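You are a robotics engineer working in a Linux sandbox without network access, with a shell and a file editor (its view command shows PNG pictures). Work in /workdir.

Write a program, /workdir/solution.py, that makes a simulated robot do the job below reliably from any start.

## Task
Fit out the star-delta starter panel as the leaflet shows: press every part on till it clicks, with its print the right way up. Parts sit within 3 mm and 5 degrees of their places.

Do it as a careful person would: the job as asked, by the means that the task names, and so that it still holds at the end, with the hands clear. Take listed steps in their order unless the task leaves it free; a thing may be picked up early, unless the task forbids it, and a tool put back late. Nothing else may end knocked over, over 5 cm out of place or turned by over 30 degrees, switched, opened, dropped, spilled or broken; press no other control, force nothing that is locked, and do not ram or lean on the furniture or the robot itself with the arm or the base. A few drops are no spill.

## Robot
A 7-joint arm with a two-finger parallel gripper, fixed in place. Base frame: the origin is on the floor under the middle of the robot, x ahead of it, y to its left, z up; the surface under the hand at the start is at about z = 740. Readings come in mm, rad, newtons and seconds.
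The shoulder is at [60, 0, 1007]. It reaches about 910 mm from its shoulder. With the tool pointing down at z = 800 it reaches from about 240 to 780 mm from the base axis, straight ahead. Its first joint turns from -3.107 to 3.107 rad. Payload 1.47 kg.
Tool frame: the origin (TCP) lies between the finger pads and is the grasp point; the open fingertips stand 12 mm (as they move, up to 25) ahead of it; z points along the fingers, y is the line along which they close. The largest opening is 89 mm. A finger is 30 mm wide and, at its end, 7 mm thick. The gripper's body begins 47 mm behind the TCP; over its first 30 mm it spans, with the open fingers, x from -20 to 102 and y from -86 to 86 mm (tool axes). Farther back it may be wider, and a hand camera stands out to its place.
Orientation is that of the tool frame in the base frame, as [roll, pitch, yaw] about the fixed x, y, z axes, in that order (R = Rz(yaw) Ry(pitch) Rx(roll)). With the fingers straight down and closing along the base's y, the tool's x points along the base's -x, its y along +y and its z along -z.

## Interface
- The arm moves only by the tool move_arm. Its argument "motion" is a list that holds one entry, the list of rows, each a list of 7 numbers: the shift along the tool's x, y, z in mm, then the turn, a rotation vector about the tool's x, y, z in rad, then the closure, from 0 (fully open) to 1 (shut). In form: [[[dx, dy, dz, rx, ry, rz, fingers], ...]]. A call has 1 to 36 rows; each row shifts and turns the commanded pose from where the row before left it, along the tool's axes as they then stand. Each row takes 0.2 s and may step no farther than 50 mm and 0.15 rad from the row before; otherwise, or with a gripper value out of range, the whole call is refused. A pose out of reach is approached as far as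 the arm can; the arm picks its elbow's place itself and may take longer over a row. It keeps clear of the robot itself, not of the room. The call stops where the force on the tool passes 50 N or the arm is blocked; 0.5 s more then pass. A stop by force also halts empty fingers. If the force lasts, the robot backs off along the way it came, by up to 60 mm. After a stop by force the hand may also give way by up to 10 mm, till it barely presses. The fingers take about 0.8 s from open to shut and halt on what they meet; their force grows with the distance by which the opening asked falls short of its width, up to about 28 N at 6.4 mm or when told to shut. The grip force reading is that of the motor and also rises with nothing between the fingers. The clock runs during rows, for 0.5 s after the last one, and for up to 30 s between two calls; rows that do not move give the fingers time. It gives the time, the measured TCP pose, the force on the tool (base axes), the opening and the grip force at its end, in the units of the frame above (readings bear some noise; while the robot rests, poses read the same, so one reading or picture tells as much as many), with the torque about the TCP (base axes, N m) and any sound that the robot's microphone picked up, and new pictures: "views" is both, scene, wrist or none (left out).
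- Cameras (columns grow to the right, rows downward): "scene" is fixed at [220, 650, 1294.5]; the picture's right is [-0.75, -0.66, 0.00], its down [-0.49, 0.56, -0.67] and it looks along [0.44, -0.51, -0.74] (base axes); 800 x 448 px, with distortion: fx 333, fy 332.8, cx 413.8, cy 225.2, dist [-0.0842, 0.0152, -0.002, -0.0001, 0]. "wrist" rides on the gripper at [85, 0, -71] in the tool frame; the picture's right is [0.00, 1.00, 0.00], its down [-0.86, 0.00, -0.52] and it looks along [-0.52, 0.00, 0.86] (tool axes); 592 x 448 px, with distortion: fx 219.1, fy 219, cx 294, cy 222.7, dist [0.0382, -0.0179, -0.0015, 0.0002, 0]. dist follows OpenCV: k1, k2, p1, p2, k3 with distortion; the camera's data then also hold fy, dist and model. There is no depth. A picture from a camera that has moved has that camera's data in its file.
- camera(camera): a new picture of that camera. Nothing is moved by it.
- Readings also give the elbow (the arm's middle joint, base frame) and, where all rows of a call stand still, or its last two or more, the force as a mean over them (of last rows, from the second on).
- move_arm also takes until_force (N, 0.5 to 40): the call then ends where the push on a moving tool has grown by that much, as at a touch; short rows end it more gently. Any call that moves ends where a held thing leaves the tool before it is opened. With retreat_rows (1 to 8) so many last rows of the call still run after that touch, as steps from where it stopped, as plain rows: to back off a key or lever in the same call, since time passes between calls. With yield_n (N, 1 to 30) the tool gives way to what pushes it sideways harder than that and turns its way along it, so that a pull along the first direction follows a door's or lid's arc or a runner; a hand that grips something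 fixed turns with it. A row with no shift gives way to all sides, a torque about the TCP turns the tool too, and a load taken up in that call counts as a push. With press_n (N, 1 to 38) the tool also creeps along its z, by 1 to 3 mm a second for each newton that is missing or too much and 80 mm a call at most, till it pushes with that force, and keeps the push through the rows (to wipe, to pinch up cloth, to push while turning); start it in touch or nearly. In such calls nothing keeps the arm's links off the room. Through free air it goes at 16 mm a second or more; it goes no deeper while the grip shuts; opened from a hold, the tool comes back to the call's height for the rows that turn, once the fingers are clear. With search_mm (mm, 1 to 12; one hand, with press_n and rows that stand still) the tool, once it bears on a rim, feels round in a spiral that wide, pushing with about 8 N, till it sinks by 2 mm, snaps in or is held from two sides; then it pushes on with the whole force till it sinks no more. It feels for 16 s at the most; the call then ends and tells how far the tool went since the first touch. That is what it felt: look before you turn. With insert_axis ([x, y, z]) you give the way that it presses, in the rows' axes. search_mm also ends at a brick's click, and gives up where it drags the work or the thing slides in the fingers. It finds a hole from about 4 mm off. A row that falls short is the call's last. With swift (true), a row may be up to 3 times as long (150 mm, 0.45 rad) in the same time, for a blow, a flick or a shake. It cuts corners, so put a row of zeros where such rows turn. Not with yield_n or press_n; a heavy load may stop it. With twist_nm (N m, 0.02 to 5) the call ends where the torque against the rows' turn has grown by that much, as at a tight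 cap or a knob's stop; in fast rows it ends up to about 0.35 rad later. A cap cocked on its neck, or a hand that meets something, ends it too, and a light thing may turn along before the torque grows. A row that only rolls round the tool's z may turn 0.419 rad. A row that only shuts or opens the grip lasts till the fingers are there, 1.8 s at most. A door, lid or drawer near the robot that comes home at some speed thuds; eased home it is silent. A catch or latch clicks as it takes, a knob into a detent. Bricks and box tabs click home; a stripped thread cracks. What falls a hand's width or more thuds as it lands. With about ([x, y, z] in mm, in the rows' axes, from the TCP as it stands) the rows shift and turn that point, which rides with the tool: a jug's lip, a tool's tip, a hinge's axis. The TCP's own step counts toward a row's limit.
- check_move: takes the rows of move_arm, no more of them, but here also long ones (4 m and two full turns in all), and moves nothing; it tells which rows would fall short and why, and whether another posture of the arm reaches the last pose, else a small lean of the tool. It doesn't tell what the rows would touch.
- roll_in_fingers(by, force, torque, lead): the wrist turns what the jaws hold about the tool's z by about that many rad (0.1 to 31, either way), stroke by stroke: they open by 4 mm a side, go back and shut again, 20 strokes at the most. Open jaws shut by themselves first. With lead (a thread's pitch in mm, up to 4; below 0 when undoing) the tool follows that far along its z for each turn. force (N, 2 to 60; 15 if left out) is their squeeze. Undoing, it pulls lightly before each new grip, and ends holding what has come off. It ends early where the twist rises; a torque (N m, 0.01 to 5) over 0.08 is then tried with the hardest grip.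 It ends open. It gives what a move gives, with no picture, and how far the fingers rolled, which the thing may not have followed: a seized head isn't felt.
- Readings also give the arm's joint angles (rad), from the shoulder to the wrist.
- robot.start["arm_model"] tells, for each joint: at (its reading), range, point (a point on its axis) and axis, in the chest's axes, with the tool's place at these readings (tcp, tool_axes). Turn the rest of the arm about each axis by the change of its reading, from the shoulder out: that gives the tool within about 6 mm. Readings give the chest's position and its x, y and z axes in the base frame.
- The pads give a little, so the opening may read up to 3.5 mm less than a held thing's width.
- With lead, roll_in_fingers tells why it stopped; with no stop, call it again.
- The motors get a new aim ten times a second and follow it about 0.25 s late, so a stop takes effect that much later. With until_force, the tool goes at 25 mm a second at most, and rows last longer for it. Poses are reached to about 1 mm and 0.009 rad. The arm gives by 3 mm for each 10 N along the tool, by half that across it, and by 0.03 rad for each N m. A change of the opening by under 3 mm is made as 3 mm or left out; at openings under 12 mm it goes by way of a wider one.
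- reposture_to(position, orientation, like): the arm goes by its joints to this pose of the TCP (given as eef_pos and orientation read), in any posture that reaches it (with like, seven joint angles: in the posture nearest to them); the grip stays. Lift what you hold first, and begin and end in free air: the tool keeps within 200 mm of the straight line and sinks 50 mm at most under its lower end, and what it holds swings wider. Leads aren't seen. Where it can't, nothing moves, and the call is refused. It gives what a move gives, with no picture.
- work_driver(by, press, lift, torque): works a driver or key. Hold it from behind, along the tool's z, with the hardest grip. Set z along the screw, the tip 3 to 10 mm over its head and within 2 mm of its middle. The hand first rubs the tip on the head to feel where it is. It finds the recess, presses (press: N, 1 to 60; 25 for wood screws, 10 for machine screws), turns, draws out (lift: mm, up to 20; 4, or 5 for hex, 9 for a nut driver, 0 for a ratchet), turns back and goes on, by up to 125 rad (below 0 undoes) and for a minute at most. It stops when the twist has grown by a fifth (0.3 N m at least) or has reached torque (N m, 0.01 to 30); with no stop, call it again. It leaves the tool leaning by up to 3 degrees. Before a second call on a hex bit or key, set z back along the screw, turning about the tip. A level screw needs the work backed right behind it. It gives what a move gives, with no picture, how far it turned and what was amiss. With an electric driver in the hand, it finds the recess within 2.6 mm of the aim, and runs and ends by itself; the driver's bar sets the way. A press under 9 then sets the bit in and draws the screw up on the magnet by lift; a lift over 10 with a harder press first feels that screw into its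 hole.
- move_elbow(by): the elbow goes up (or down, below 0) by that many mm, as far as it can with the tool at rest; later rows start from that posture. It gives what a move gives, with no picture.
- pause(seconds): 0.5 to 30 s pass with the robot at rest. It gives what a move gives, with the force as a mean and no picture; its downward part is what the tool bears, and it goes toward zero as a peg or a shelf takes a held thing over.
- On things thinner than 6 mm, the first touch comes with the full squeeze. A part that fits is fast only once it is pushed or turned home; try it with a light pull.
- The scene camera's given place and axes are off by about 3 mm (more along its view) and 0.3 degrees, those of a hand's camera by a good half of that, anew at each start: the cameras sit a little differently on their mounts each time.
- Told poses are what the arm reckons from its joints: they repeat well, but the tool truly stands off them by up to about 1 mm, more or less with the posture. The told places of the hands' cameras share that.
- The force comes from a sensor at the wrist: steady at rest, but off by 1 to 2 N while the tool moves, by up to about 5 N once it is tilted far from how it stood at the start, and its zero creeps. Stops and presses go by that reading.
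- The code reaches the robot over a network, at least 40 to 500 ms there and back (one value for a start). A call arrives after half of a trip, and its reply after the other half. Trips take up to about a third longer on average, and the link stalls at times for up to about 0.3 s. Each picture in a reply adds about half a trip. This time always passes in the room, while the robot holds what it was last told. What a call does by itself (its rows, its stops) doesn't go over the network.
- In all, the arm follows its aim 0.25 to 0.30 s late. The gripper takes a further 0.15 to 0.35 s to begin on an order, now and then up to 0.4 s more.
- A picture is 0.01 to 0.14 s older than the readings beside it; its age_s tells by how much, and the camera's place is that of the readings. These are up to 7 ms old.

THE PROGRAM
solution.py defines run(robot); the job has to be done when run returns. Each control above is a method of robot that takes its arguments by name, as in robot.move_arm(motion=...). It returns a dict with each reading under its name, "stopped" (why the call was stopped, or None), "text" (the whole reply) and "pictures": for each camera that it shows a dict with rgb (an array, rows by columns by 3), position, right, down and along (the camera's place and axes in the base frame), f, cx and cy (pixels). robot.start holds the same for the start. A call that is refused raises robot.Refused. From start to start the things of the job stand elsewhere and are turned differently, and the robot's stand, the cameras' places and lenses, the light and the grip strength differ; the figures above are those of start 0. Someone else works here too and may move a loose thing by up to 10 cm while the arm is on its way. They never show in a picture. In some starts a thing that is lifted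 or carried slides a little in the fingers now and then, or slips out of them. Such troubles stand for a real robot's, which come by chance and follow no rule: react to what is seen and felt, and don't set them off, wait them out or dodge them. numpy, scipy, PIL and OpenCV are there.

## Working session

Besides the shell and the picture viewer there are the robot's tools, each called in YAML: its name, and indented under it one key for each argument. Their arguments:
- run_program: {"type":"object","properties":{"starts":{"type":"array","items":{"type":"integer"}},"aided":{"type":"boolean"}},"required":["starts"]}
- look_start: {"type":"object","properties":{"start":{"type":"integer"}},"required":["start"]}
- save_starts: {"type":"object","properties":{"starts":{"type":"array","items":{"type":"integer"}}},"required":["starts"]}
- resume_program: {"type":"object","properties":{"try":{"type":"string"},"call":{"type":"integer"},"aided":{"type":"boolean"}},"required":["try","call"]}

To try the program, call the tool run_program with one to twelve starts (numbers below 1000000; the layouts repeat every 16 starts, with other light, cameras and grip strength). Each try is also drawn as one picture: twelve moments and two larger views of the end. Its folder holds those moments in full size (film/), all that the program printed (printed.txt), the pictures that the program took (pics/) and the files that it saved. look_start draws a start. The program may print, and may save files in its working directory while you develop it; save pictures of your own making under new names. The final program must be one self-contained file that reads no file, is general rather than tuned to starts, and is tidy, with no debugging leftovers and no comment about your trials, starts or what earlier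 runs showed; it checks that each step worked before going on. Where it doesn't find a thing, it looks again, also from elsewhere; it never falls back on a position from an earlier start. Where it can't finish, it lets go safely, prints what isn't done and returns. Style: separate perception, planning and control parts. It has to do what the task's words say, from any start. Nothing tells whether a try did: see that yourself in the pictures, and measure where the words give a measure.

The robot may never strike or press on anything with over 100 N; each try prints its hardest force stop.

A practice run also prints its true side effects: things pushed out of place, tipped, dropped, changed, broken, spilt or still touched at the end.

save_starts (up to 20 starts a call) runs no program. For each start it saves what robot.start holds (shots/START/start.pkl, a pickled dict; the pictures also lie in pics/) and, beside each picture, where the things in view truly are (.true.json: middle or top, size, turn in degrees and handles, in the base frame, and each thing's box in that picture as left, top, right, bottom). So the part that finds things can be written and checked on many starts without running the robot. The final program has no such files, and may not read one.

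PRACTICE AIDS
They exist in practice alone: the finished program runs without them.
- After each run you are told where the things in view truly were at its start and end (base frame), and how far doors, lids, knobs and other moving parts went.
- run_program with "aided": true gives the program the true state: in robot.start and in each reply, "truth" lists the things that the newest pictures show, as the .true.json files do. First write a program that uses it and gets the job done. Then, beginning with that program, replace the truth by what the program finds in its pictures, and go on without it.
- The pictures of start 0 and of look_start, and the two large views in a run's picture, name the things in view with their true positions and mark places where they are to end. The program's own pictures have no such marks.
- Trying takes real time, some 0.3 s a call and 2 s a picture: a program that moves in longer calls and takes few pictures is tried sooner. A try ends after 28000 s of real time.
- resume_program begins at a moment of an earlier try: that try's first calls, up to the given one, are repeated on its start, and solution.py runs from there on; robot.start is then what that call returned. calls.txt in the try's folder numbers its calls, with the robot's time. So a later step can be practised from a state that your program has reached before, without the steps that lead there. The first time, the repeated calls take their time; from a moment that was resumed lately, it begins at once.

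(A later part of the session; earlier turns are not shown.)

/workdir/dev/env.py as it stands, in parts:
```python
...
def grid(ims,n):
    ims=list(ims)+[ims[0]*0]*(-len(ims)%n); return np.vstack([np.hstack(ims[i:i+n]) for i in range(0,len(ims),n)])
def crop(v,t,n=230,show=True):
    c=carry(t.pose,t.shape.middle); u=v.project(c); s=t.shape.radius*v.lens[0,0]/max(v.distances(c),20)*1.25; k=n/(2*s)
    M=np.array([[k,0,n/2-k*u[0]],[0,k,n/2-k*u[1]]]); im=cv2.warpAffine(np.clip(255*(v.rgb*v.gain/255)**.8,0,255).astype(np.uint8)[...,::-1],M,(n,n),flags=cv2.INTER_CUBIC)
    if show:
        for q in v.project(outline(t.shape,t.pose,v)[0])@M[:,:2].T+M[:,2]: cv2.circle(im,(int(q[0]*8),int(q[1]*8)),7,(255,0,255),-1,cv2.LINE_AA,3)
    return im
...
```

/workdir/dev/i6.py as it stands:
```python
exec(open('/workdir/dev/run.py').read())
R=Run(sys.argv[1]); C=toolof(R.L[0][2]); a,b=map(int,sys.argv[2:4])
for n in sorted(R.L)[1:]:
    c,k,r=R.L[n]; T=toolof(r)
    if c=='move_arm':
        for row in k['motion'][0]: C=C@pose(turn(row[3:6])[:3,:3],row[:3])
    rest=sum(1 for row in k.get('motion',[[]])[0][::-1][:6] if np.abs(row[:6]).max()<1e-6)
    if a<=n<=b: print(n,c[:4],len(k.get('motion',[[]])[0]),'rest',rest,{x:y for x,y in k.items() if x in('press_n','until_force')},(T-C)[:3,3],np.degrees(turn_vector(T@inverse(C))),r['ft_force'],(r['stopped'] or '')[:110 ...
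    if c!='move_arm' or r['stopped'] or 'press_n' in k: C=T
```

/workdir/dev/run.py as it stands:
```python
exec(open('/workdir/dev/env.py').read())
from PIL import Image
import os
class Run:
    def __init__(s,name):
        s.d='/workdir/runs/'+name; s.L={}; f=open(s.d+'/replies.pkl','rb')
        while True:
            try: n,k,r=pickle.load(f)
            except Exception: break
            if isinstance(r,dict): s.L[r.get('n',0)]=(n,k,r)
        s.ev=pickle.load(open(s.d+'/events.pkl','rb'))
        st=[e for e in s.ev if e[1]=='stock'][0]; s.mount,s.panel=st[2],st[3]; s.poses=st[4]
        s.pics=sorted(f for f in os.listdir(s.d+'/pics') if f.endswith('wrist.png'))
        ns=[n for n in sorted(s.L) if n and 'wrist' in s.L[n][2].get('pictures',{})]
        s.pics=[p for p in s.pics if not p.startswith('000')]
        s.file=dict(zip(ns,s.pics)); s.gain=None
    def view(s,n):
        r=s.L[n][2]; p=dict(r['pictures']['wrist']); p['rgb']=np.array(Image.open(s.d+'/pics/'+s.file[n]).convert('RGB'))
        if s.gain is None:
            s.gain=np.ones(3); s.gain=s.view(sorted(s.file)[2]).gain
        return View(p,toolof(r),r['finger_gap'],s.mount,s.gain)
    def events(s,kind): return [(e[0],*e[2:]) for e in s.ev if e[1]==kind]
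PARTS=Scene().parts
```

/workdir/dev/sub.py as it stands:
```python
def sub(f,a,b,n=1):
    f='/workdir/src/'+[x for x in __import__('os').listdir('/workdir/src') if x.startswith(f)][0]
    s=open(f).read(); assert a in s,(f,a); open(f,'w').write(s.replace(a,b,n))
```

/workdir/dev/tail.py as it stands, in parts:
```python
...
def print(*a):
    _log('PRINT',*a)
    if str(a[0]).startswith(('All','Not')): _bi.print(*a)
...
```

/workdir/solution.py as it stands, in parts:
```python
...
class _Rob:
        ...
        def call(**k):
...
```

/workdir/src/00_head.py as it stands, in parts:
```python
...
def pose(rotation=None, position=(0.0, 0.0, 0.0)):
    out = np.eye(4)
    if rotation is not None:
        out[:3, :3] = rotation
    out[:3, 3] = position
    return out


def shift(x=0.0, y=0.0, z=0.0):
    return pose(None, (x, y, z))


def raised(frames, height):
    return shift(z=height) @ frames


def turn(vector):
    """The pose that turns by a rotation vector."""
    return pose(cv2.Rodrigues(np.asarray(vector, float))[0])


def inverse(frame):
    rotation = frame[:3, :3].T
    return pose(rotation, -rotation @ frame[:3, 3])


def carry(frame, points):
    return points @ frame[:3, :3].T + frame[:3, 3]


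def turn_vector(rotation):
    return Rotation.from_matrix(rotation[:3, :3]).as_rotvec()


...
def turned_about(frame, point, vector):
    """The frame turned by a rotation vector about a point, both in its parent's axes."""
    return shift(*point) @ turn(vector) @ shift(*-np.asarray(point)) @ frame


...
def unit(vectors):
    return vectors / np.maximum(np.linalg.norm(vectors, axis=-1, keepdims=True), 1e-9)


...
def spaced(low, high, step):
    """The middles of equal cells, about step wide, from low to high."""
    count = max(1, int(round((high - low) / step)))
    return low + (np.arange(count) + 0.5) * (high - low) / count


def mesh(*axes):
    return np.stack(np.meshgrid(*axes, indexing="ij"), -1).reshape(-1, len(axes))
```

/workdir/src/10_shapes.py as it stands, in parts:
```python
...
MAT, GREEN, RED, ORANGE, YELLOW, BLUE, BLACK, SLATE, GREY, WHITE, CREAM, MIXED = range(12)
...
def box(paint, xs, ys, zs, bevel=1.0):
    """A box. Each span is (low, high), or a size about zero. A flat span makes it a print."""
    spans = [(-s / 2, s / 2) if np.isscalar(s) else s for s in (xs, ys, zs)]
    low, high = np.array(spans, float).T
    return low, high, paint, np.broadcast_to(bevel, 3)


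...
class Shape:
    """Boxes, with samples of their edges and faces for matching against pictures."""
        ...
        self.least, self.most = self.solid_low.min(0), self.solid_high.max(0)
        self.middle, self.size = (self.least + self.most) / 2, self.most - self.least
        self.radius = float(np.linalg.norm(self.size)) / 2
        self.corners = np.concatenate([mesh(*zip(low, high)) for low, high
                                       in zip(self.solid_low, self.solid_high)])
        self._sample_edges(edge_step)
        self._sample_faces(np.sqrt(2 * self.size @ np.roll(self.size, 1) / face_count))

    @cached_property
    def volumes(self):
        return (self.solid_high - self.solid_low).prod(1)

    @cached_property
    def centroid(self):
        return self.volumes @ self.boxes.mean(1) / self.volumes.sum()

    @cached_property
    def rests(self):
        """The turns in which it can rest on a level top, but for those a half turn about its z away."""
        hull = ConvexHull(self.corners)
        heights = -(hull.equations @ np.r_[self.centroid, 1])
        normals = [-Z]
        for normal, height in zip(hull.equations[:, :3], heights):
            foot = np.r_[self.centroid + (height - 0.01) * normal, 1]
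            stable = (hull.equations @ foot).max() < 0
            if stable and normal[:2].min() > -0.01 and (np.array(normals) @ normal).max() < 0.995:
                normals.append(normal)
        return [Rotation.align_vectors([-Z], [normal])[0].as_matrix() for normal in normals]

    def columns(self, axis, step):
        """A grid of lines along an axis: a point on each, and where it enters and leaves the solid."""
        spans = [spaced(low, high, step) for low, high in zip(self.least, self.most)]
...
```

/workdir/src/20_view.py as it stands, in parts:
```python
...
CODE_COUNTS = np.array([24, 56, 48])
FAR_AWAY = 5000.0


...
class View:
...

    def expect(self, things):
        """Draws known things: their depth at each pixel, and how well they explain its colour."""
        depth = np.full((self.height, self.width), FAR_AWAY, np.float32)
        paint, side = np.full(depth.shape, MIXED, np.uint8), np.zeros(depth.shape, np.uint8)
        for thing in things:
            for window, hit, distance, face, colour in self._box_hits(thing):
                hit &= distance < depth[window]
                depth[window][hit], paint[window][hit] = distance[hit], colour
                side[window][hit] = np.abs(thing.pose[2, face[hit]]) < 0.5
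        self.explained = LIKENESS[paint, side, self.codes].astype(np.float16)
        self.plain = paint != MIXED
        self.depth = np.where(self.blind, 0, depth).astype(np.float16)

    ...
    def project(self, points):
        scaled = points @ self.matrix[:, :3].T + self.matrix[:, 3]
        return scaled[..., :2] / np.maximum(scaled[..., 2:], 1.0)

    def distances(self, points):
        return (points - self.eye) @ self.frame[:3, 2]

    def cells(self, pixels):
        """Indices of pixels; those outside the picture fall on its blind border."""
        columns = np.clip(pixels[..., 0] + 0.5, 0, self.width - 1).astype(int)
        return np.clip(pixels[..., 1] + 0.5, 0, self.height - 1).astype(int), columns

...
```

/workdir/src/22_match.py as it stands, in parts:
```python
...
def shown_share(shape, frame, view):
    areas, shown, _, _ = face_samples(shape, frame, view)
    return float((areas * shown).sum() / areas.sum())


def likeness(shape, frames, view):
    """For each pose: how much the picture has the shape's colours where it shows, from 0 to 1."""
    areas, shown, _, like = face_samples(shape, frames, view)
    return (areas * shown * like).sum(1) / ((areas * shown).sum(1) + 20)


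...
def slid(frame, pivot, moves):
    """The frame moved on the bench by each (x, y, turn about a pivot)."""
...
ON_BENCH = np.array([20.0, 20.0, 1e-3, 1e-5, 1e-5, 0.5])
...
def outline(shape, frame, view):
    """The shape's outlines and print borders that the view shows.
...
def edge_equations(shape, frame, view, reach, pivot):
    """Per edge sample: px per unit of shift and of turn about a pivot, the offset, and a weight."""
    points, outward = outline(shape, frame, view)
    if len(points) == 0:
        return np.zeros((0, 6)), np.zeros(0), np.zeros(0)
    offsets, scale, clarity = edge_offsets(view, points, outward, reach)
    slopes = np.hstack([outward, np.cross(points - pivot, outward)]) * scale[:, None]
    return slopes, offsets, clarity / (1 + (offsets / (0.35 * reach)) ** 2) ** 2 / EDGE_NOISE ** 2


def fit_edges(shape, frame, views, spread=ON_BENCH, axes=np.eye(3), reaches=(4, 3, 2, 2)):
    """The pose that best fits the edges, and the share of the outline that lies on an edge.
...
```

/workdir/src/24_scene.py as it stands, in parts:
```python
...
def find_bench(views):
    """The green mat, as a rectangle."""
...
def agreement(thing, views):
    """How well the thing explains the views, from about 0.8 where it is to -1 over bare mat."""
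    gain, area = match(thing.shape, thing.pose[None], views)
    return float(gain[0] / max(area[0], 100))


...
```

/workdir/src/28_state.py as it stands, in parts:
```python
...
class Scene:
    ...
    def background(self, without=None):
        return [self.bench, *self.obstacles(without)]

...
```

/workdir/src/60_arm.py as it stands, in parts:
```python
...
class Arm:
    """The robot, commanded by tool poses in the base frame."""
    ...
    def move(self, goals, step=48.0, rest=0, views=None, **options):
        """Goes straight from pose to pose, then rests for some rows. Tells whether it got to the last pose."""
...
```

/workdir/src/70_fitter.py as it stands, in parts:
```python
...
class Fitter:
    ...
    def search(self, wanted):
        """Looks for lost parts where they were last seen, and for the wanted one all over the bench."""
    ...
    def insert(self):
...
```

```bash
cd /workdir && python dev/i6.py 009_start0 1 600 | grep -A2 "press_n" | grep -B2 "move 3 rest 0" | cut -c1-120 | head -64; python dev/i6.py 009_start0 1 600 | awk '{print}' | grep -v stopped | python -c "
import sys,re
for l in sys.stdin:
    m=re.search(r'\} \[([^\]]*)\]',l); v=[float(x) for x in m.group(1).split()]
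    if max(map(abs,v))>1.5 and v[2]>-4: print(l[:130].rstrip())" | head -30
```

```text
59 move 6 rest 6 {'press_n': 26} [-0.3  0.  -1. ] [ 0.17  0.01 -0.  ] [-10.9, 0.2, 24.2] 
60 move 1 rest 1 {} [0. 0. 0.] [-0.   -0.13  0.  ] [0.1, 0.1, -0.3] 
61 move 3 rest 0 {} [ -0.9   0.3 -11.8] [-0.   -0.13  0.  ] [-0.3, 0.0, 0.0] 
--
87 move 6 rest 6 {'press_n': 38} [-0.5  0.3 -0.8] [-0.06 -0.18 -0.  ] [-16.2, 0.7, 37.0] 
88 move 1 rest 1 {} [ 0.5  0.1 -0.8] [ 0.   -0.11 -0.  ] [0.1, 0.3, -0.2] 
89 move 3 rest 0 {} [  0.1   0.6 -16.6] [-0.46 -0.11 -0.46] [0.2, 0.2, -0.4] 
--
116 move 6 rest 6 {'press_n': 26} [-0.5  0.4 -0.6] [-0.17 -0.06  0.06] [-11.2, 0.3, 25.1] 
117 move 1 rest 1 {} [-0.2  0.1 -0.1] [-0.   -0.13 -0.  ] [0.2, 0.1, 0.0] 
118 move 3 rest 0 {} [ -0.2   1.1 -11.8] [-0.   -0.24 -0.  ] [0.0, 0.3, -0.3] 
--
160 move 6 rest 6 {'press_n': 26} [-0.3  0.5 -1. ] [-0.11 -0.11  0.  ] [-11.7, 4.7, 25.5] 
161 move 1 rest 1 {} [-0.2  0.   0. ] [ 0.   -0.11  0.06] [0.1, 0.6, 0.0] 
162 move 3 rest 0 {} [ -0.   -1.3 -10.8] [ 0.   -0.11  0.06] [0.1, 0.5, -0.2] 
--
190 move 6 rest 6 {'press_n': 14} [ 0.3 -0.6 -1.1] [-0.06 -0.11 -0.06] [-5.1, -1.4, 14.1] 
191 move 1 rest 1 {} [ 0.   0.  -0.1] [ 0.06 -0.    0.06] [0.2, 0.5, 0.1] 
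192 move 3 rest 0 {} [-0.6  0.8 -6. ] [ 0.06 -0.06  0.06] [0.4, 0.3, 0.1] 
--
235 move 6 rest 6 {'press_n': 38} [-1.3  0.2 -3.3] [-0.12 -0.86 -0.04] [-4.8, 2.8, 2.4] stopped in row 6: the force on t
236 move 1 rest 1 {} [-0.1  0.2  0.1] [-0.17 -0.18 -0.01] [0.4, 0.4, 0.4] 
237 move 3 rest 0 {} [ 2.2 -1.4  0.1] [ 0.23  0.8  -0.08] [0.2, 0.7, 0.2] 
--
261 move 6 rest 6 {'press_n': 26} [-0.8  0.2 -1.3] [ 0.   -0.11 -0.  ] [-11.9, -2.2, 22.5] 
262 move 1 rest 1 {} [ 0.9 -0.1 -0.5] [ 0.   -0.11 -0.  ] [0.1, 0.4, 0.3] 
263 move 3 rest 0 {} [  0.   -0.7 -12.5] [ 0.   -0.11 -0.  ] [0.1, 0.3, 0.1] 
--
275 move 6 rest 6 {'press_n': 26} [-0.5 -0.1 -1.1] [ 0.   -0.06 -0.  ] [-12.1, -3.8, 23.7] 
276 move 1 rest 1 {} [0.6 0.4 0.2] [ 0.   -0.13 -0.  ] [0.2, 0.5, 0.3] 
277 move 3 rest 0 {} [ -0.4   0.5 -11.2] [ 0.   -0.13 -0.  ] [-0.1, 0.4, -0.2] 
--
289 move 6 rest 6 {'press_n': 26} [-0.5 -0.6 -0.9] [ 0.17 -0.    0.  ] [-12.5, -2.8, 26.3] 
290 move 1 rest 1 {} [-0.1  0.   0. ] [0. 0. 0.] [-0.1, 0.5, 0.2] 
291 move 3 rest 0 {} [ -0.1   0.7 -10.9] [-0.29 -0.4   0.06] [-0.2, 0.4, -0.1] 
--
328 move 6 rest 6 {'press_n': 38} [-0.8 -1.3 -1.1] [ 0.52 -0.3  -0.11] [-15.9, -10.1, 33.3] 
329 move 1 rest 1 {} [ 0.7  0.3 -0.4] [0. 0. 0.] [0.3, 0.4, 0.2] 
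330 move 3 rest 0 {} [ -0.2   0.1 -14.9] [ 0.   -0.11  0.  ] [0.3, 0.3, -0.1] 
--
358 move 6 rest 6 {'press_n': 38} [-1.6 -0.5 -1.4] [ 0.06 -0.74 -0.06] [-16.4, -4.8, 36.4] 
359 move 1 rest 1 {} [-0.1  0.   0.2] [ 0.   -0.07 -0.  ] [0.2, 0.5, 0.3] 
360 move 3 rest 0 {} [ -0.2  -0.2 -14.9] [-0.11 -0.07 -0.  ] [0.0, 0.3, -0.2] 
--
376 move 6 rest 6 {'press_n': 26} [-1.1 -0.2 -1.2] [ 0.29 -0.34 -0.11] [-11.6, -1.9, 22.7] 
377 move 1 rest 1 {} [ 0.5  0.1 -0.2] [-0.   -0.07  0.  ] [0.2, 0.5, 0.2] 
378 move 3 rest 0 {} [ 0.3  0.4 -9.8] [ 0.06 -0.18  0.  ] [-0.1, 0.8, 0.0] 
--
392 move 6 rest 6 {'press_n': 26} [-0.8  0.3 -1.2] [-0.17 -0.34 -0.  ] [-10.4, 1.8, 24.2] 
393 move 1 rest 1 {} [-0.2  0.  -0.1] [0. 0. 0.] [0.4, 0.6, -0.1] 
394 move 3 rest 0 {} [-0.5  0.  -9.7] [-0.11 -0.07 -0.  ] [0.1, 0.6, -0.3] 
--
406 move 6 rest 6 {'press_n': 26} [-0.4  0.6 -0.9] [ 0.11  0.   -0.  ] [-13.2, 5.7, 29.1] 
407 move 1 rest 1 {} [-0.2  0.1 -0.1] [ 0.   -0.18  0.  ] [0.2, 0.1, -0.1] 
408 move 3 rest 0 {} [-0.3 -0.8 -9.8] [ 0.  -0.3  0. ] [0.0, 0.5, 0.1] 
--
475 move 6 rest 6 {'press_n': 38} [-0.1 -0.3 -3.9] [ 0.11 -0.   -0.11] [-11.4, 1.8, 36.7] 
476 move 4 rest 0 {} [ -1.45   3.27 -14.84] [-0.24 -0.16 -0.02] [-0.1, 0.6, -0.7] 
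477 move 3 rest 0 {} [ -1.55   3.67 -14.74] [-0.24 -0.16 -0.02] [0.2, 0.6, -0.7] 
--
536 move 6 rest 6 {'press_n': 26} [ 0.3  0.  -5.5] [ 0.    0.18 -0.  ] [-10.4, 0.6, 24.2] 
537 move 1 rest 1 {} [-0.1  0.   0.1] [0. 0. 0.] [0.0, 0.7, 0.5] 
538 move 3 rest 0 {} [ -0.6  -1.  -12.1] [ 0.    0.   -0.06] [-0.5, 0.6, -0.2] 
--
16 move 10 rest 2 {} [ 0.36 -1.85  1.82] [ 0.34 -0.19 -0.22] [-0.2, -0.1, 0.0]
17 move 10 rest 2 {} [ 0.97 -2.11  3.24] [ 0.24 -0.22 -0.26] [0.1, -0.2, 0.0]
18 repo 0 rest 0 {} [ 0.87 -1.81  2.84] [ 0.3  -0.22 -0.23] [-0.1, 0.0, 0.0]
28 move 6 rest 2 {} [-1.13 -0.21 -1.74] [-0.07  0.33 -0.24] [0.1, 0.0, -0.3]
78 move 27 rest 2 {} [-1.81  0.42  0.36] [0.12 0.2  0.16] [0.0, 0.3, -0.8]
107 move 2 rest 0 {} [-0.13 -1.65  0.02] [ 0.1   0.24 -0.08] [0.2, 0.3, -0.8]
128 move 5 rest 1 {'until_force': 5} [-1.54  0.25 -1.14] [-0.11  0.03 -0.04] [0.0, 0.5, -0.6]
152 move 32 rest 2 {} [-0.82 -0.61 -1.96] [ 0.29 -0.17 -0.06] [0.2, 0.4, -0.6]
183 move 19 rest 2 {} [-2.04 -1.32  0.56] [-0.14 -0.08 -0.09] [0.2, 0.6, 0.0]
230 move 3 rest 2 {} [ 1.59 -0.26 -0.54] [ 0.11 -0.2  -0.1 ] [0.3, 0.5, 0.4]
237 move 3 rest 0 {} [ 2.2 -1.4  0.1] [ 0.23  0.8  -0.08] [0.2, 0.7, 0.2]
238 move 30 rest 2 {} [ 2.64 -0.73 -0.61] [ 0.07  0.77 -0.16] [0.3, 0.5, 0.4]
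239 move 1 rest 0 {} [ 2.19 -0.88 -0.15] [0.09 1.08 0.07] [0.1, 0.4, 0.3]
240 move 14 rest 1 {'until_force': 8} [ 2.04 -0.55  0.15] [0.09 1.08 0.07] [0.1, 0.5, 0.6]
241 move 1 rest 1 {} [ 1.64 -0.55  0.55] [ 0.21  1.16 -0.  ] [0.8, 1.2, 0.7]
242 move 2 rest 0 {} [ 1.56 -0.47 -0.35] [0.27 1.15 0.06] [0.2, 0.6, -3.3]
243 move 36 rest 0 {} [ 2.52 -0.69  0.53] [ 0.29  1.   -0.1 ] [0.1, 0.5, -2.4]
244 move 3 rest 2 {} [ 2.31 -0.89  0.54] [0.16 0.8  0.18] [0.4, 0.3, -2.6]
245 move 1 rest 0 {} [2.91 0.21 2.17] [0.28 0.88 0.19] [-0.2, 0.4, -2.6]
246 move 5 rest 1 {'until_force': 5} [ 2.24 -0.47  0.97] [0.32 0.99 0.24] [0.2, 0.4, -2.6]
267 move 1 rest 1 {} [0.8 0.1 1.9] [ 0.32 -0.11  0.06] [0.8, 1.1, 3.0]
281 move 1 rest 1 {} [0.7 0.4 1.6] [ 0.18 -0.18  0.  ] [0.7, 0.8, 3.1]
358 move 6 rest 6 {'press_n': 38} [-1.6 -0.5 -1.4] [ 0.06 -0.74 -0.06] [-16.4, -4.8, 36.4]
398 move 1 rest 1 {} [ 0.7 -0.8  1.6] [-0.1  -0.22  0.  ] [0.0, 0.5, 2.9]
402 move 11 rest 2 {'until_force': 6} [ 0.12  0.14 -1.56] [ 0.17 -0.31 -0.25] [0.2, 0.6, -0.4]
417 repo 0 rest 0 {} [ 0.3  -0.46 -3.95] [-0.01 -0.06  0.18] [0.2, 0.3, -0.5]
475 move 6 rest 6 {'press_n': 38} [-0.1 -0.3 -3.9] [ 0.11 -0.   -0.11] [-11.4, 1.8, 36.7]
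535 move 6 rest 6 {'press_n': 14} [-0.1 -0.2 -2.5] [ 0.29 -0.18  0.12] [-5.5, 1.4, 12.6]
575 move 6 rest 6 {'press_n': 14} [ 0.1  0.2 -2.2] [0.   0.13 0.17] [-5.8, -2.8, 11.8]
583 move 8 rest 2 {} [0.64 1.62 0.37] [ 0.01 -0.07  0.47] [-0.4, 0.5, 0.1]
```

```bash
cd /workdir
cat > dev/ex7.py <<'E'

def run(robot):
    arm=Arm(robot); arm.opening=0.0; t0=arm.tool.copy()
    def show(tag):
        r=arm.reply; print(tag,np.round((arm.tool-t0)[:3,3],1),np.degrees(turn_vector(arm.tool@inverse(t0))).round(2),r['ft_force'],r['moment'],arm.clicks,r['time_s'],(r['stopped'] or '')[:60],[l[:150] for l in r['text'].split('\n') if l.startswith(('gave','search','felt','the tool'))])
    arm.move([raised(arm.aim,-17)],step=2.5,rest=1,until_force=4); show('touch')
    for f,y in ((8,1),(8,1),(14,1),(22,2),(30,2),(38,2)):
        arm.move([],rest=8,press_n=f,yield_n=y); show(f'press {f} {y}')
        if arm.clicks: break
    print(arm.reply['text'][-400:])
E
cat src/00_head.py src/14_hand.py src/60_arm.py dev/ex7.py > solution.py
```

```text
(no output)
```

resume_program:
  try: "009_start0"
  call: 230

```text
start 0: the program ran to its end; ended at 530 s after 5 calls; force stops 0; side effects: panel stop is still touched; picture: runs/010_start0/film.png
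truly, at the start (base frame, mm): end stop middle [343.0, 490.0, 746.0], turned 6.0 degrees; terminal block middle [436.0, -163.0, 748.0], turned -44.0 degrees; terminal block middle [283.0, -400.0, 748.0], turned -139.0 degrees; terminal block middle [384.0, 288.0, 748.0], turned -79.0 degrees; terminal block middle [648.0, -213.0, 748.0], turned -104.0 degrees; end stop middle [268.0, -172.0, 746.0], turned -47.0 degrees; timer base middle [571.0, 227.0, 754.0], turned -109.0 degrees; control breaker middle [479.0, 405.0, 778.0], turned -78.0 degrees; three-pole breaker middle [504.0, 313.0, 767.0], turned -95.0 degrees; relay base middle [565.0, -390.0, 754.0], turned 171.0 degrees; overload relay middle [501.0, -251.0, 774.0], turned -72.0 degrees; small contactor middle [404.0, -247.0, 780.0], turned -80.0 degrees; small contactor middle [435.0, 588.0, 762.0], turned 42.0 degrees; main contactor middle [274.0, 253.0, 767.0], turned -61.0 degrees; auxiliary block middle [231.0, 66.0, 756.0], turned 107.0 degrees; plug-in timer middle [487.0, 480.0, 760.0], turned 130.0 degrees
truly, at the end (base frame, mm): end stop middle [477.0, 12.0, 769.0], turned 90.0 degrees; terminal block middle [477.0, -6.0, 775.0], turned 90.0 degrees; terminal block middle [477.0, -26.0, 775.0], turned 90.0 degrees; terminal block middle [477.0, -46.0, 775.0], turned 90.0 degrees; terminal block middle [477.0, -66.0, 775.0], turned 90.0 degrees; end stop middle [477.0, -84.0, 769.0], turned 90.0 degrees; timer base middle [571.0, 227.0, 754.0], turned -109.0 degrees; control breaker middle [479.0, 405.0, 778.0], turned -78.0 degrees; three-pole breaker middle [504.0, 313.0, 767.0], turned -95.0 degrees; overload relay middle [501.0, -251.0, 774.0], turned -72.0 degrees; small contactor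 middle [404.0, -247.0, 780.0], turned -80.0 degrees; small contactor middle [435.0, 588.0, 762.0], turned 42.0 degrees; main contactor middle [274.0, 253.0, 767.0], turned -61.0 degrees; auxiliary block middle [231.0, 66.0, 756.0], turned 107.0 degrees; plug-in timer middle [487.0, 480.0, 760.0], turned 130.0 degrees; plug-in relay middle [590.0, -141.0, 751.0], turned -96.0 degrees
touch [-0.2  0.2 -8.7] [-0.    0.11  0.  ] [0.1, 0.4, 0.2] [-0.05, 0.02, -0.01] 0 520.3 stopped in row 6: the force on the tool changed by as much a []
press 8 1 [ -0.4   0.2 -11.9] [-0.06  0.35  0.01] [-2.0, -0.2, 9.1] [-0.03, 0.1, 0.0] 0 522.6  []
press 8 1 [ -0.5   0.2 -11.8] [-0.06  0.41 -0.1 ] [0.3, 0.1, 7.9] [-0.04, 0.04, 0.0] 0 524.9  []
press 14 1 [ -0.5   0.  -12.1] [0.06 0.23 0.01] [-0.7, 0.1, 14.8] [0.07, 0.05, 0.01] 0 527.2  []
press 22 2 [ -1.1   0.9 -12.8] [-0.92  0.11  0.  ] [-1.3, -0.1, 22.5] [-0.03, 0.09, -0.01] 1 529.6  []
orce: [-1.3, -0.1, 22.5]
mean force: [-2.16, 0.96, 20.91]
moment: [-0.03, 0.09, -0.01]
finger_gap: 36.1
grasp_force: 27.4
joint angles: [-0.234, 0.175, 0.01, 2.398, 0.04, 0.572, -1.829]
elbow: [159.9, -23.2, 1286.0]
joints allow a turn about the tool's z of: [5.585, -1.222]
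chest position: [-0.2, 0.3, 1007.1]
chest axes: [[1.0, 0.0, 0.0004], [0.0, 1.0, -0.0001], [-0.0004, 0.0001, 1.0]]
heard: snap
```

```bash
cd /workdir
python - <<'E'
import sys; sys.path.insert(0,'/workdir/dev')
from sub import sub
sub('12','''    return Shape([box(BLACK, 16, 21, (0, 7.3)), box(BLACK, 23.5, 28, (7.3, 12)),
                  box(ORANGE, 23.5, 28, (12, 42), 1.5), box(WHITE, 18.4, 15.6, (42, 42))])''','''    return Shape([box(BLACK, 21.6, 16.4, (0, 7.3)), box(BLACK, 28, 22, (7.3, 12)),
                  box(ORANGE, 28, 22, (12, 42.2)), box(WHITE, 22.4, 13, (42.2, 42.2))])''')
E
cat > dev/i7.py <<'E'
exec(open('/workdir/dev/run.py').read())
R=Run('009_start0'); S=Scene(); S.panel.pose=R.panel; S.mount=R.mount
S.bench=find_bench([R.view(n) for n in sorted(R.file)[:14]]); ims=[]
for n,pt,poses in R.events('review'):
    if n>405 and n<505: continue
    for p,T in zip(S.parts,poses): p.pose=T
    S.parts[14].pose=None
    c=[p for p in S.parts if p.pose is not None]; p=min(c,key=lambda p:np.linalg.norm(p.middle-pt)); v=R.view(n); v.expect(S.background(p))
    T,sh=fit_edges(p.shape,p.pose,[v],reaches=(2,))
    print(n,p.name,'share %.2f like %.2f agree %.2f shown %.2f'%(sh,likeness(p.shape,p.pose,v)[0],agreement(p,[v]),shown_share(p.shape,p.pose,v)))
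    if n in (303,292,315,565,554,541,525,512): ims.append(crop(v,p,300))
cv2.imwrite('v/a.png',grid(ims,4))
E
python dev/i7.py
```

```text
35 yellow terminal block share 0.92 like 0.96 agree 0.82 shown 1.00
46 yellow terminal block share 0.99 like 0.86 agree 0.71 shown 1.00
62 green terminal block share 0.91 like 0.99 agree 0.84 shown 1.00
73 green terminal block share 0.91 like 0.92 agree 0.78 shown 1.00
92 red terminal block share 0.99 like 0.95 agree 0.80 shown 1.00
103 red terminal block share 1.00 like 0.92 agree 0.78 shown 1.00
119 blue terminal block share 0.98 like 0.95 agree 0.80 shown 1.00
132 blue terminal block share 0.98 like 0.96 agree 0.81 shown 1.00
147 blue terminal block share 0.93 like 0.93 agree 0.79 shown 1.00
165 left end stop share 0.98 like 0.93 agree 0.77 shown 1.00
178 left end stop share 0.96 like 0.90 agree 0.71 shown 1.00
195 right end stop share 0.93 like 0.98 agree 0.81 shown 1.00
208 right end stop share 1.00 like 0.93 agree 0.76 shown 1.00
221 right end stop share 0.98 like 0.91 agree 0.74 shown 1.00
238 three-pole breaker share 0.87 like 0.97 agree 0.81 shown 1.00
250 three-pole breaker share 0.95 like 0.87 agree 0.70 shown 1.00
264 control breaker share 0.97 like 0.92 agree 0.74 shown 1.00
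278 timer base share 0.96 like 0.77 agree 0.59 shown 1.00
292 main contactor share 0.94 like 0.71 agree 0.42 shown 1.00
303 main contactor share 0.63 like 0.47 agree 0.12 shown 1.00
309 three-pole breaker share 0.92 like 0.90 agree 0.40 shown 0.15
315 main contactor share 0.45 like 0.77 agree 0.58 shown 1.00
333 delta contactor share 0.90 like 0.89 agree 0.72 shown 1.00
346 delta contactor share 0.94 like 0.76 agree 0.55 shown 1.00
363 star contactor share 0.88 like 0.78 agree 0.58 shown 1.00
381 overload relay share 0.83 like 0.70 agree 0.51 shown 1.00
395 relay base share 0.97 like 0.84 agree 0.69 shown 1.00
512 plug-in timer share 0.97 like 0.94 agree 0.77 shown 1.00
525 plug-in timer share 0.85 like 0.82 agree 0.64 shown 1.00
541 auxiliary block share 0.98 like 0.79 agree 0.60 shown 1.00
554 auxiliary block share 1.00 like 0.76 agree 0.57 shown 1.00
565 auxiliary block share 1.00 like 0.71 agree 0.54 shown 1.00
```

View /workdir/v/a.png

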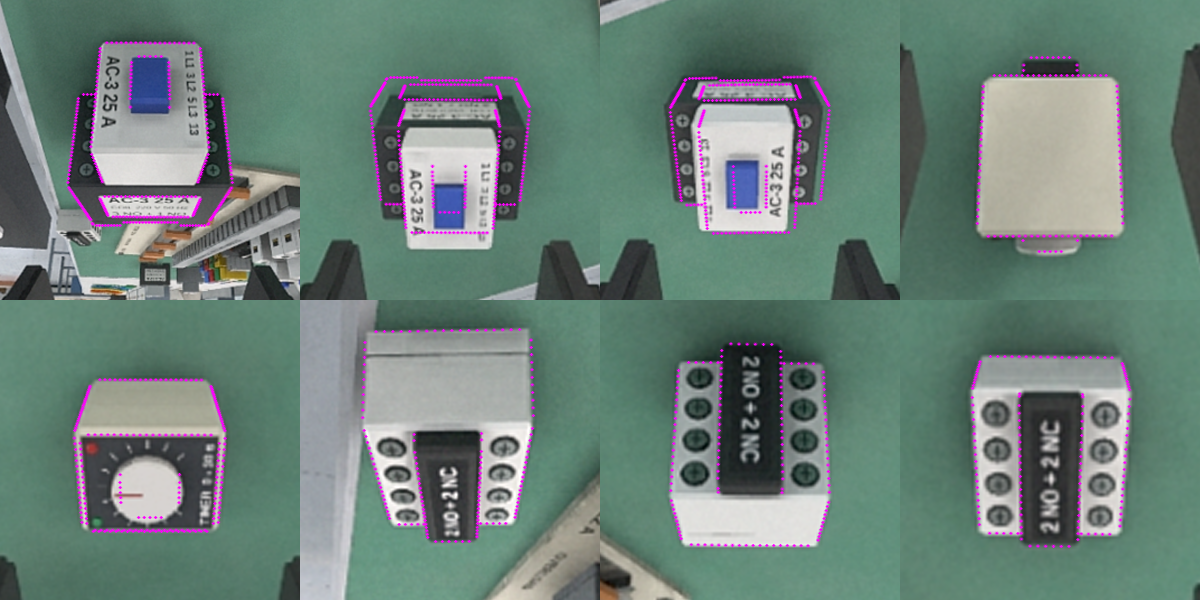

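```bash
cd /workdir && python - <<'E'
import sys; sys.path.insert(0,'/workdir/dev')
from sub import sub
sub('20','''    def expect(self, things):''','''    @cached_property
    def grain(self):
        """At each pixel: the doubled direction of the normal of an edge there; short where there is none."""
        image = cv2.GaussianBlur(np.sqrt(self.rgb * np.float32(self.gain)), (0, 0), 0.7)
        across, down = (cv2.Sobel(image, cv2.CV_32F, *order, scale=1 / 8) for order in ((1, 0), (0, 1)))
        first, mixed, second = (cv2.GaussianBlur((one * two).sum(2), (0, 0), 0.7)
                                for one, two in ((across, across), (across, down), (down, down)))
        return np.float16(np.dstack([first - second, 2 * mixed]) / (first + second + FAINT_EDGE ** 2)[..., None])

    def on_edges(self, points, outward):
        """How well points lie on edges that run across these directions, from -1 to 1."""
        across, down = unit((outward @ self.frame[:3, :3])[:, :2]).T
        grain = self.grain[self.cells(self.project(points))]
        return grain[..., 0] * np.float32(across ** 2 - down ** 2) + grain[..., 1] * np.float32(2 * across * down)

    def expect(self, things):''')
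sub('20','FAR_AWAY = 5000.0','FAR_AWAY = 5000.0\nFAINT_EDGE = 0.25')
sub('22','''    slopes = np.hstack([outward, np.cross(points - pivot, outward)]) * scale[:, None]
''','''    clarity *= view.on_edges(points + (offsets / scale)[:, None] * outward, outward) > 0.2
    slopes = np.hstack([outward, np.cross(points - pivot, outward)]) * scale[:, None]
''')
open('/workdir/src/22_match.py','a').write('''

def fit_widely(shape, frame, views, axes, reach, swing, spread):
    """Fits a shape that may have moved by reach in the plane of the first two axes, and turned by swing in it.

    Gives the best pose and its merit.
    """
    step = 1.7 * min(view.distances(frame[:3, 3]) for view in views) / views[0].lens[0, 0]
    offsets, angles = spaced(-reach, reach, step), spaced(-swing, swing, 1.6 * step / shape.radius)
    shifts = mesh(offsets, offsets) @ axes[:, :2].T
    turned = [turned_about(frame, carry(frame, shape.middle), angle * axes[:, 2]) for angle in angles]
    scores = np.zeros((len(turned), len(shifts)))
    for (score, each), view in itertools.product(zip(scores, turned), views):
        points, outward = (column[::2] for column in outline(shape, each, view))
        score += view.on_edges(points + shifts[:, None], outward).sum(1) / (len(points) + 8)
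    peaks = ndimage.maximum_filter(scores.reshape(len(angles), len(offsets), -1), 5).reshape(scores.shape) == scores
    best = np.unravel_index(np.argsort(-scores * peaks, axis=None)[:5], scores.shape)
    starts = [frame] + [shift(*shifts[column]) @ turned[row] for row, column in zip(*best)]
    fits = [fit_edges(shape, start, views, spread, axes, (3, 2, 2)) for start in starts]
    return max(((each, merit(shape, each, share, views)) for each, share in fits), key=lambda fit: fit[1])


def merit(shape, frame, share, views):
    """How well a fitted pose agrees with the views by outline and colour, from 0 to 1."""
    return 0.6 * share + 0.4 * float(np.mean([likeness(shape, frame, view) for view in views]))
''')
E
cat > dev/i8.py <<'E'
exec(open('/workdir/dev/run.py').read())
R=Run('009_start0'); S=Scene(); S.panel.pose=R.panel; S.mount=R.mount
S.bench=find_bench([R.view(n) for n in sorted(R.file)[:14]]); rng=np.random.default_rng(0)
for n,pt,poses in R.events('review'):
    if 425<n<505 or n==309: continue
    for p,T in zip(S.parts,poses): p.pose=T
    S.parts[14].pose=S.parts[14].pose@turn(Z*np.pi/2) if n<425 else None
    c=[p for p in S.parts if p.pose is not None]; p=min(c,key=lambda p:np.linalg.norm(p.middle-pt)); v=R.view(n); v.expect(S.background(p))
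    t=time.time(); T,m=fit_widely(p.shape,p.pose,[v],np.eye(3),14,.3,ON_BENCH); t=time.time()-t; o=[]
    for k in range(6):
        P=slid(T,carry(T,p.shape.middle),rng.uniform(-1,1,(1,3))*(12,12,.25))[0]; T2,m2=fit_widely(p.shape,P,[v],np.eye(3),14,.3,ON_BENCH)
        e=np.abs(carry(T2,p.shape.corners)-carry(T,p.shape.corners)).max()
        if e>1: o.append('%.1f(%.2f)'%(e,m2))
    far=[fit_widely(p.shape,slid(T,carry(T,p.shape.middle),np.array([mv]))[0],[v],np.eye(3),14,.3,ON_BENCH)[1] for mv in ((24,0,0),(0,24,0),(0,0,1.57),(-20,-20,.4))]
    print(n,p.name[:14],'merit %.2f moved %.1f t %.2f'%(m,np.linalg.norm((T-p.pose)[:3,3]),t),np.array(far),*o)
E
python dev/i8.py
```

```text
35 yellow termina merit 0.94 moved 0.0 t 0.06 [0.46 0.46 0.54 0.41]
46 yellow termina merit 0.91 moved 0.0 t 0.07 [0.4  0.32 0.3  0.26]
62 green terminal merit 0.94 moved 0.0 t 0.07 [0.42 0.49 0.52 0.39]
73 green terminal merit 0.88 moved 0.1 t 0.07 [0.42 0.42 0.37 0.43]
92 red terminal b merit 0.97 moved 0.2 t 0.08 [0.38 0.45 0.49 0.38]
103 red terminal b merit 0.92 moved 0.1 t 0.05 [0.35 0.42 0.33 0.45]
119 blue terminal  merit 0.94 moved 0.2 t 0.06 [0.45 0.46 0.51 0.42]
132 blue terminal  merit 0.96 moved 0.3 t 0.07 [0.4  0.51 0.52 0.38]
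147 blue terminal  merit 0.94 moved 0.1 t 0.07 [0.44 0.49 0.37 0.43]
165 left end stop merit 0.93 moved 0.0 t 0.06 [0.59 0.51 0.6  0.34]
178 left end stop merit 0.82 moved 0.1 t 0.06 [0.37 0.39 0.34 0.51]
195 right end stop merit 0.93 moved 0.2 t 0.06 [0.44 0.43 0.62 0.45]
208 right end stop merit 0.95 moved 0.2 t 0.06 [0.38 0.56 0.62 0.38]
221 right end stop merit 0.93 moved 0.0 t 0.06 [0.31 0.44 0.33 0.28]
238 three-pole bre merit 0.89 moved 0.4 t 0.11 [0.48 0.41 0.48 0.32]
250 three-pole bre merit 0.86 moved 0.1 t 0.11 [0.52 0.35 0.41 0.4 ]
264 control breake merit 0.93 moved 0.0 t 0.07 [0.43 0.43 0.25 0.34]
278 timer base merit 0.86 moved 0.0 t 0.06 [0.43 0.55 0.5  0.42]
292 main contactor merit 0.84 moved 0.3 t 0.14 [0.39 0.39 0.35 0.34]
303 main contactor merit 0.84 moved 10.1 t 0.10 [0.47 0.41 0.39 0.36]
315 main contactor merit 0.84 moved 3.5 t 0.11 [0.52 0.38 0.43 0.27]
333 delta contacto merit 0.91 moved 0.2 t 0.10 [0.4  0.5  0.39 0.38]
346 delta contacto merit 0.86 moved 0.1 t 0.09 [0.53 0.45 0.43 0.47]
363 star contactor merit 0.83 moved 0.0 t 0.10 [0.42 0.52 0.44 0.29]
381 overload relay merit 0.73 moved 0.4 t 0.09 [0.5  0.51 0.41 0.32]
395 relay base merit 0.89 moved 0.0 t 0.09 [0.48 0.53 0.49 0.4 ]
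410 plug-in relay merit 0.89 moved 0.1 t 0.06 [0.32 0.35 0.48 0.27]
424 plug-in relay merit 0.90 moved 0.4 t 0.05 [0.32 0.27 0.5  0.21]
512 plug-in timer merit 0.96 moved 0.0 t 0.06 [0.43 0.49 0.57 0.46]
525 plug-in timer merit 0.84 moved 0.2 t 0.08 [0.37 0.37 0.59 0.31]
541 auxiliary bloc merit 0.90 moved 0.1 t 0.09 [0.41 0.6  0.53 0.35]
554 auxiliary bloc merit 0.89 moved 0.0 t 0.08 [0.48 0.43 0.46 0.36]
565 auxiliary bloc merit 0.87 moved 0.2 t 0.05 [0.52 0.54 0.44 0.29]
```

```bash
cd /workdir && cat > dev/i9.py <<'E'
exec(open('/workdir/dev/run.py').read())
R=Run('009_start0'); S=Scene(); S.panel.pose=R.panel; S.mount=R.mount
S.bench=find_bench([R.view(n) for n in sorted(R.file)[:14]]); rng=np.random.default_rng(0)
FIRM=np.array([1.5,.5,.5,.003,.005,.004]); LOOSE=np.array([4,4,.5,.003,.005,.1])
mounted=set(); last=None; ims=[]
six=lambda T:np.r_[T[[0,2],3],np.degrees(turn_vector(T))[1]].round(1)
for e in R.ev:
    n=e[0]
    if e[1]=='pressed' and e[2]: mounted.add(last)
    if e[1]!='inhand' or 430<n<505: continue
    i,g0,g1=e[2:]; last=i; p=S.parts[i]
    if i==14: g0=turn(-Z*np.pi/2)@g0
    for k in mounted: S.parts[k].pose=S.parts[k].place
    v=R.view(n); v.expect([S.parts[k] for k in mounted]); axes=v.tool[:3,:3]@np.array([X,Z,-Y]).T; F=v.tool@inverse(g0)
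    T0,sh=fit_edges(p.shape,F,[v],FIRM,axes,(3,2,2)); m0=merit(p.shape,T0,sh,[v])
    t=time.time(); T,m=fit_widely(p.shape,F,[v],axes,14,.45,LOOSE); t=time.time()-t; o=[]
    for k in range(5):
        d=rng.uniform(-1,1,3)*(8,8,.3); P=v.tool@shift(d[0],0,d[1])@turn(Y*d[2])@inverse(v.tool)@T; T2,m2=fit_widely(p.shape,P,[v],axes,14,.45,LOOSE)
        er=np.abs(carry(T2,p.shape.corners)-carry(T,p.shape.corners)).max()
        if er>2: o.append('%.1f(%.2f)'%(er,m2))
    print(n,p.name[:9],'sh %.2f firm %.2f loose %.2f'%(shown_share(p.shape,F,v),m0,m),six(inverse(v.tool)@T@g0),*o)
E
python dev/i9.py
```

```text
40 yellow te sh 0.92 firm 0.80 loose 0.84 [ 1.5 -0.4 -0.5] 3.5(0.84) 2.4(0.78) 3.5(0.83) 3.2(0.85) 3.3(0.86)
53 yellow te sh 0.71 firm 0.76 loose 0.83 [-8.5  7.3  6.8] 7.0(0.85) 31.6(0.81) 2.2(0.83) 5.8(0.82) 6.3(0.81)
55 yellow te sh 0.72 firm 0.90 loose 0.94 [-1.3  1.7  0.8] 4.3(0.83)
67 green ter sh 0.92 firm 0.64 loose 0.70 [-1.  -8.5 22.6] 12.8(0.71) 6.2(0.65) 17.5(0.71) 14.1(0.71)
80 green ter sh 0.77 firm 0.89 loose 0.90 [-1.1  0.6  0. ]
82 green ter sh 0.40 firm 0.83 loose 0.84 [-0.5  0.5 -1.7] 2.4(0.84)
97 red termi sh 0.83 firm 0.74 loose 0.78 [ 1.5 -0.9  0.8] 9.9(0.70) 12.5(0.64) 12.4(0.75) 2.4(0.74)
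110 red termi sh 0.70 firm 0.91 loose 0.92 [0.3 0.5 0.8] 2.0(0.92) 3.8(0.92)
112 red termi sh 0.69 firm 0.82 loose 0.84 [-1.4 -0.5  1.5] 9.5(0.84) 5.3(0.87) 2.8(0.87) 6.3(0.85)
126 blue term sh 0.87 firm 0.82 loose 0.85 [ 0.5 -0.7 -1.3] 2.1(0.85)
139 blue term sh 0.88 firm 0.95 loose 0.95 [-1.1 -0.1 -0.2]
154 blue term sh 0.77 firm 0.93 loose 0.97 [-3.2  2.1  1.4]
156 blue term sh 0.41 firm 0.88 loose 0.90 [-0.8  0.7 -0.4] 2.0(0.89)
172 left end  sh 0.57 firm 0.86 loose 0.92 [-10.6  15.   15.8] 4.4(0.88) 9.4(0.97) 10.7(0.98) 11.9(0.97) 2.6(0.98)
185 left end  sh 0.72 firm 0.79 loose 0.88 [  4.6  -3.  -20.6] 21.3(0.77) 6.4(0.86) 3.3(0.89) 3.2(0.89) 4.4(0.89)
187 left end  sh 0.28 firm 0.49 loose 0.66 [-13.9  13.8  24.3] 6.4(0.72) 8.1(0.54) 18.7(0.55) 5.6(0.63)
202 right end sh 0.82 firm 0.78 loose 0.86 [ 0.6  1.2 -5.8] 2.5(0.83) 3.5(0.84)
213 right end sh 0.57 firm 0.88 loose 0.94 [-10.5  14.   15.1] 7.7(0.98) 7.0(0.98) 11.7(0.97) 6.3(0.98)
227 right end sh 0.71 firm 0.88 loose 0.93 [-2.3  1.5  1.6]
229 right end sh 0.23 firm 0.46 loose 0.59 [-11.3  10.4  15.7] 26.8(0.43) 5.6(0.51) 3.9(0.63) 14.8(0.50) 17.1(0.49)
244 three-pol sh 0.91 firm 0.66 loose 0.67 [ 0.1  0.2 -0.8]
255 three-pol sh 0.70 firm 0.82 loose 0.80 [-1.2  0.8  0.3]
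257 three-pol sh 0.70 firm 0.80 loose 0.81 [-0.4  0.5  0.3]
269 control b sh 0.78 firm 0.91 loose 0.90 [-0.6  1.2  0.1]
271 control b sh 0.80 firm 0.84 loose 0.85 [ 0.2  0.1 -0.6] 2.9(0.84) 3.2(0.83)
283 timer bas sh 0.59 firm 0.65 loose 0.68 [-0.8  0.2 -0.3] 6.0(0.68)
285 timer bas sh 0.61 firm 0.73 loose 0.83 [ 0.9  1.4 -2.6]
297 main cont sh 0.82 firm 0.19 loose 0.60 [-5.8 -1.2  3.8] 4.5(0.60) 4.5(0.57) 3.6(0.53) 3.6(0.59) 4.3(0.60)
321 main cont sh 0.68 firm 0.72 loose 0.88 [ 1.6  1.  -0.4]
323 main cont sh 0.65 firm 0.85 loose 0.85 [ 0.2  0.1 -0.1]
338 delta con sh 0.78 firm 0.77 loose 0.79 [ 1.2 -0.4 -0. ] 3.5(0.76) 3.0(0.75)
351 delta con sh 0.72 firm 0.80 loose 0.89 [-1.1  1.5 -0.1]
353 delta con sh 0.50 firm 0.84 loose 0.86 [ 0.6 -0.6 -1.1]
370 star cont sh 0.72 firm 0.78 loose 0.83 [-0.5  0.8 -0.4] 9.8(0.57)
372 star cont sh 0.73 firm 0.83 loose 0.85 [ 0.3 -0.1  0.2]
386 overload  sh 0.69 firm 0.69 loose 0.74 [-2.4  2.3  2.5] 2.7(0.76)
388 overload  sh 0.70 firm 0.82 loose 0.82 [-0.   0.5 -0.2] 2.1(0.78)
400 relay bas sh 0.61 firm 0.83 loose 0.89 [ 0.1  0.8 -0.8]
402 relay bas sh 0.36 firm 0.83 loose 0.84 [-8.4  3.2 13.7] 5.4(0.83) 4.8(0.83) 6.9(0.83) 4.6(0.83) 4.5(0.83)
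418 plug-in r sh 0.77 firm 0.32 loose 0.90 [-9.8  9.6 11.2] 2.5(0.91)
429 plug-in r sh 0.77 firm 0.34 loose 0.74 [  2.    1.7 -11. ] 3.0(0.74) 2.6(0.75) 14.1(0.75)
517 plug-in t sh 0.74 firm 0.84 loose 0.86 [-2.   1.1 16.1] 9.8(0.90) 12.5(0.89) 10.4(0.84) 4.5(0.88) 5.1(0.86)
530 plug-in t sh 0.85 firm 0.74 loose 0.74 [-0.6  0.2  0.2]
532 plug-in t sh 0.86 firm 0.75 loose 0.76 [-0.4  0.2  0.1]
548 auxiliary sh 0.89 firm 0.82 loose 0.90 [0.3 1.2 4.1] 6.7(0.91) 4.0(0.91) 4.9(0.89) 7.2(0.90) 2.8(0.85)
559 auxiliary sh 0.77 firm 0.52 loose 0.54 [-0.4  0.9 -0.1]
570 auxiliary sh 0.80 firm 0.83 loose 0.79 [ 1.5  0.5 -2.4] 6.4(0.85) 2.6(0.84)
572 auxiliary sh 0.78 firm 0.83 loose 0.83 [ 0.4 -0.2 -0.3]
```

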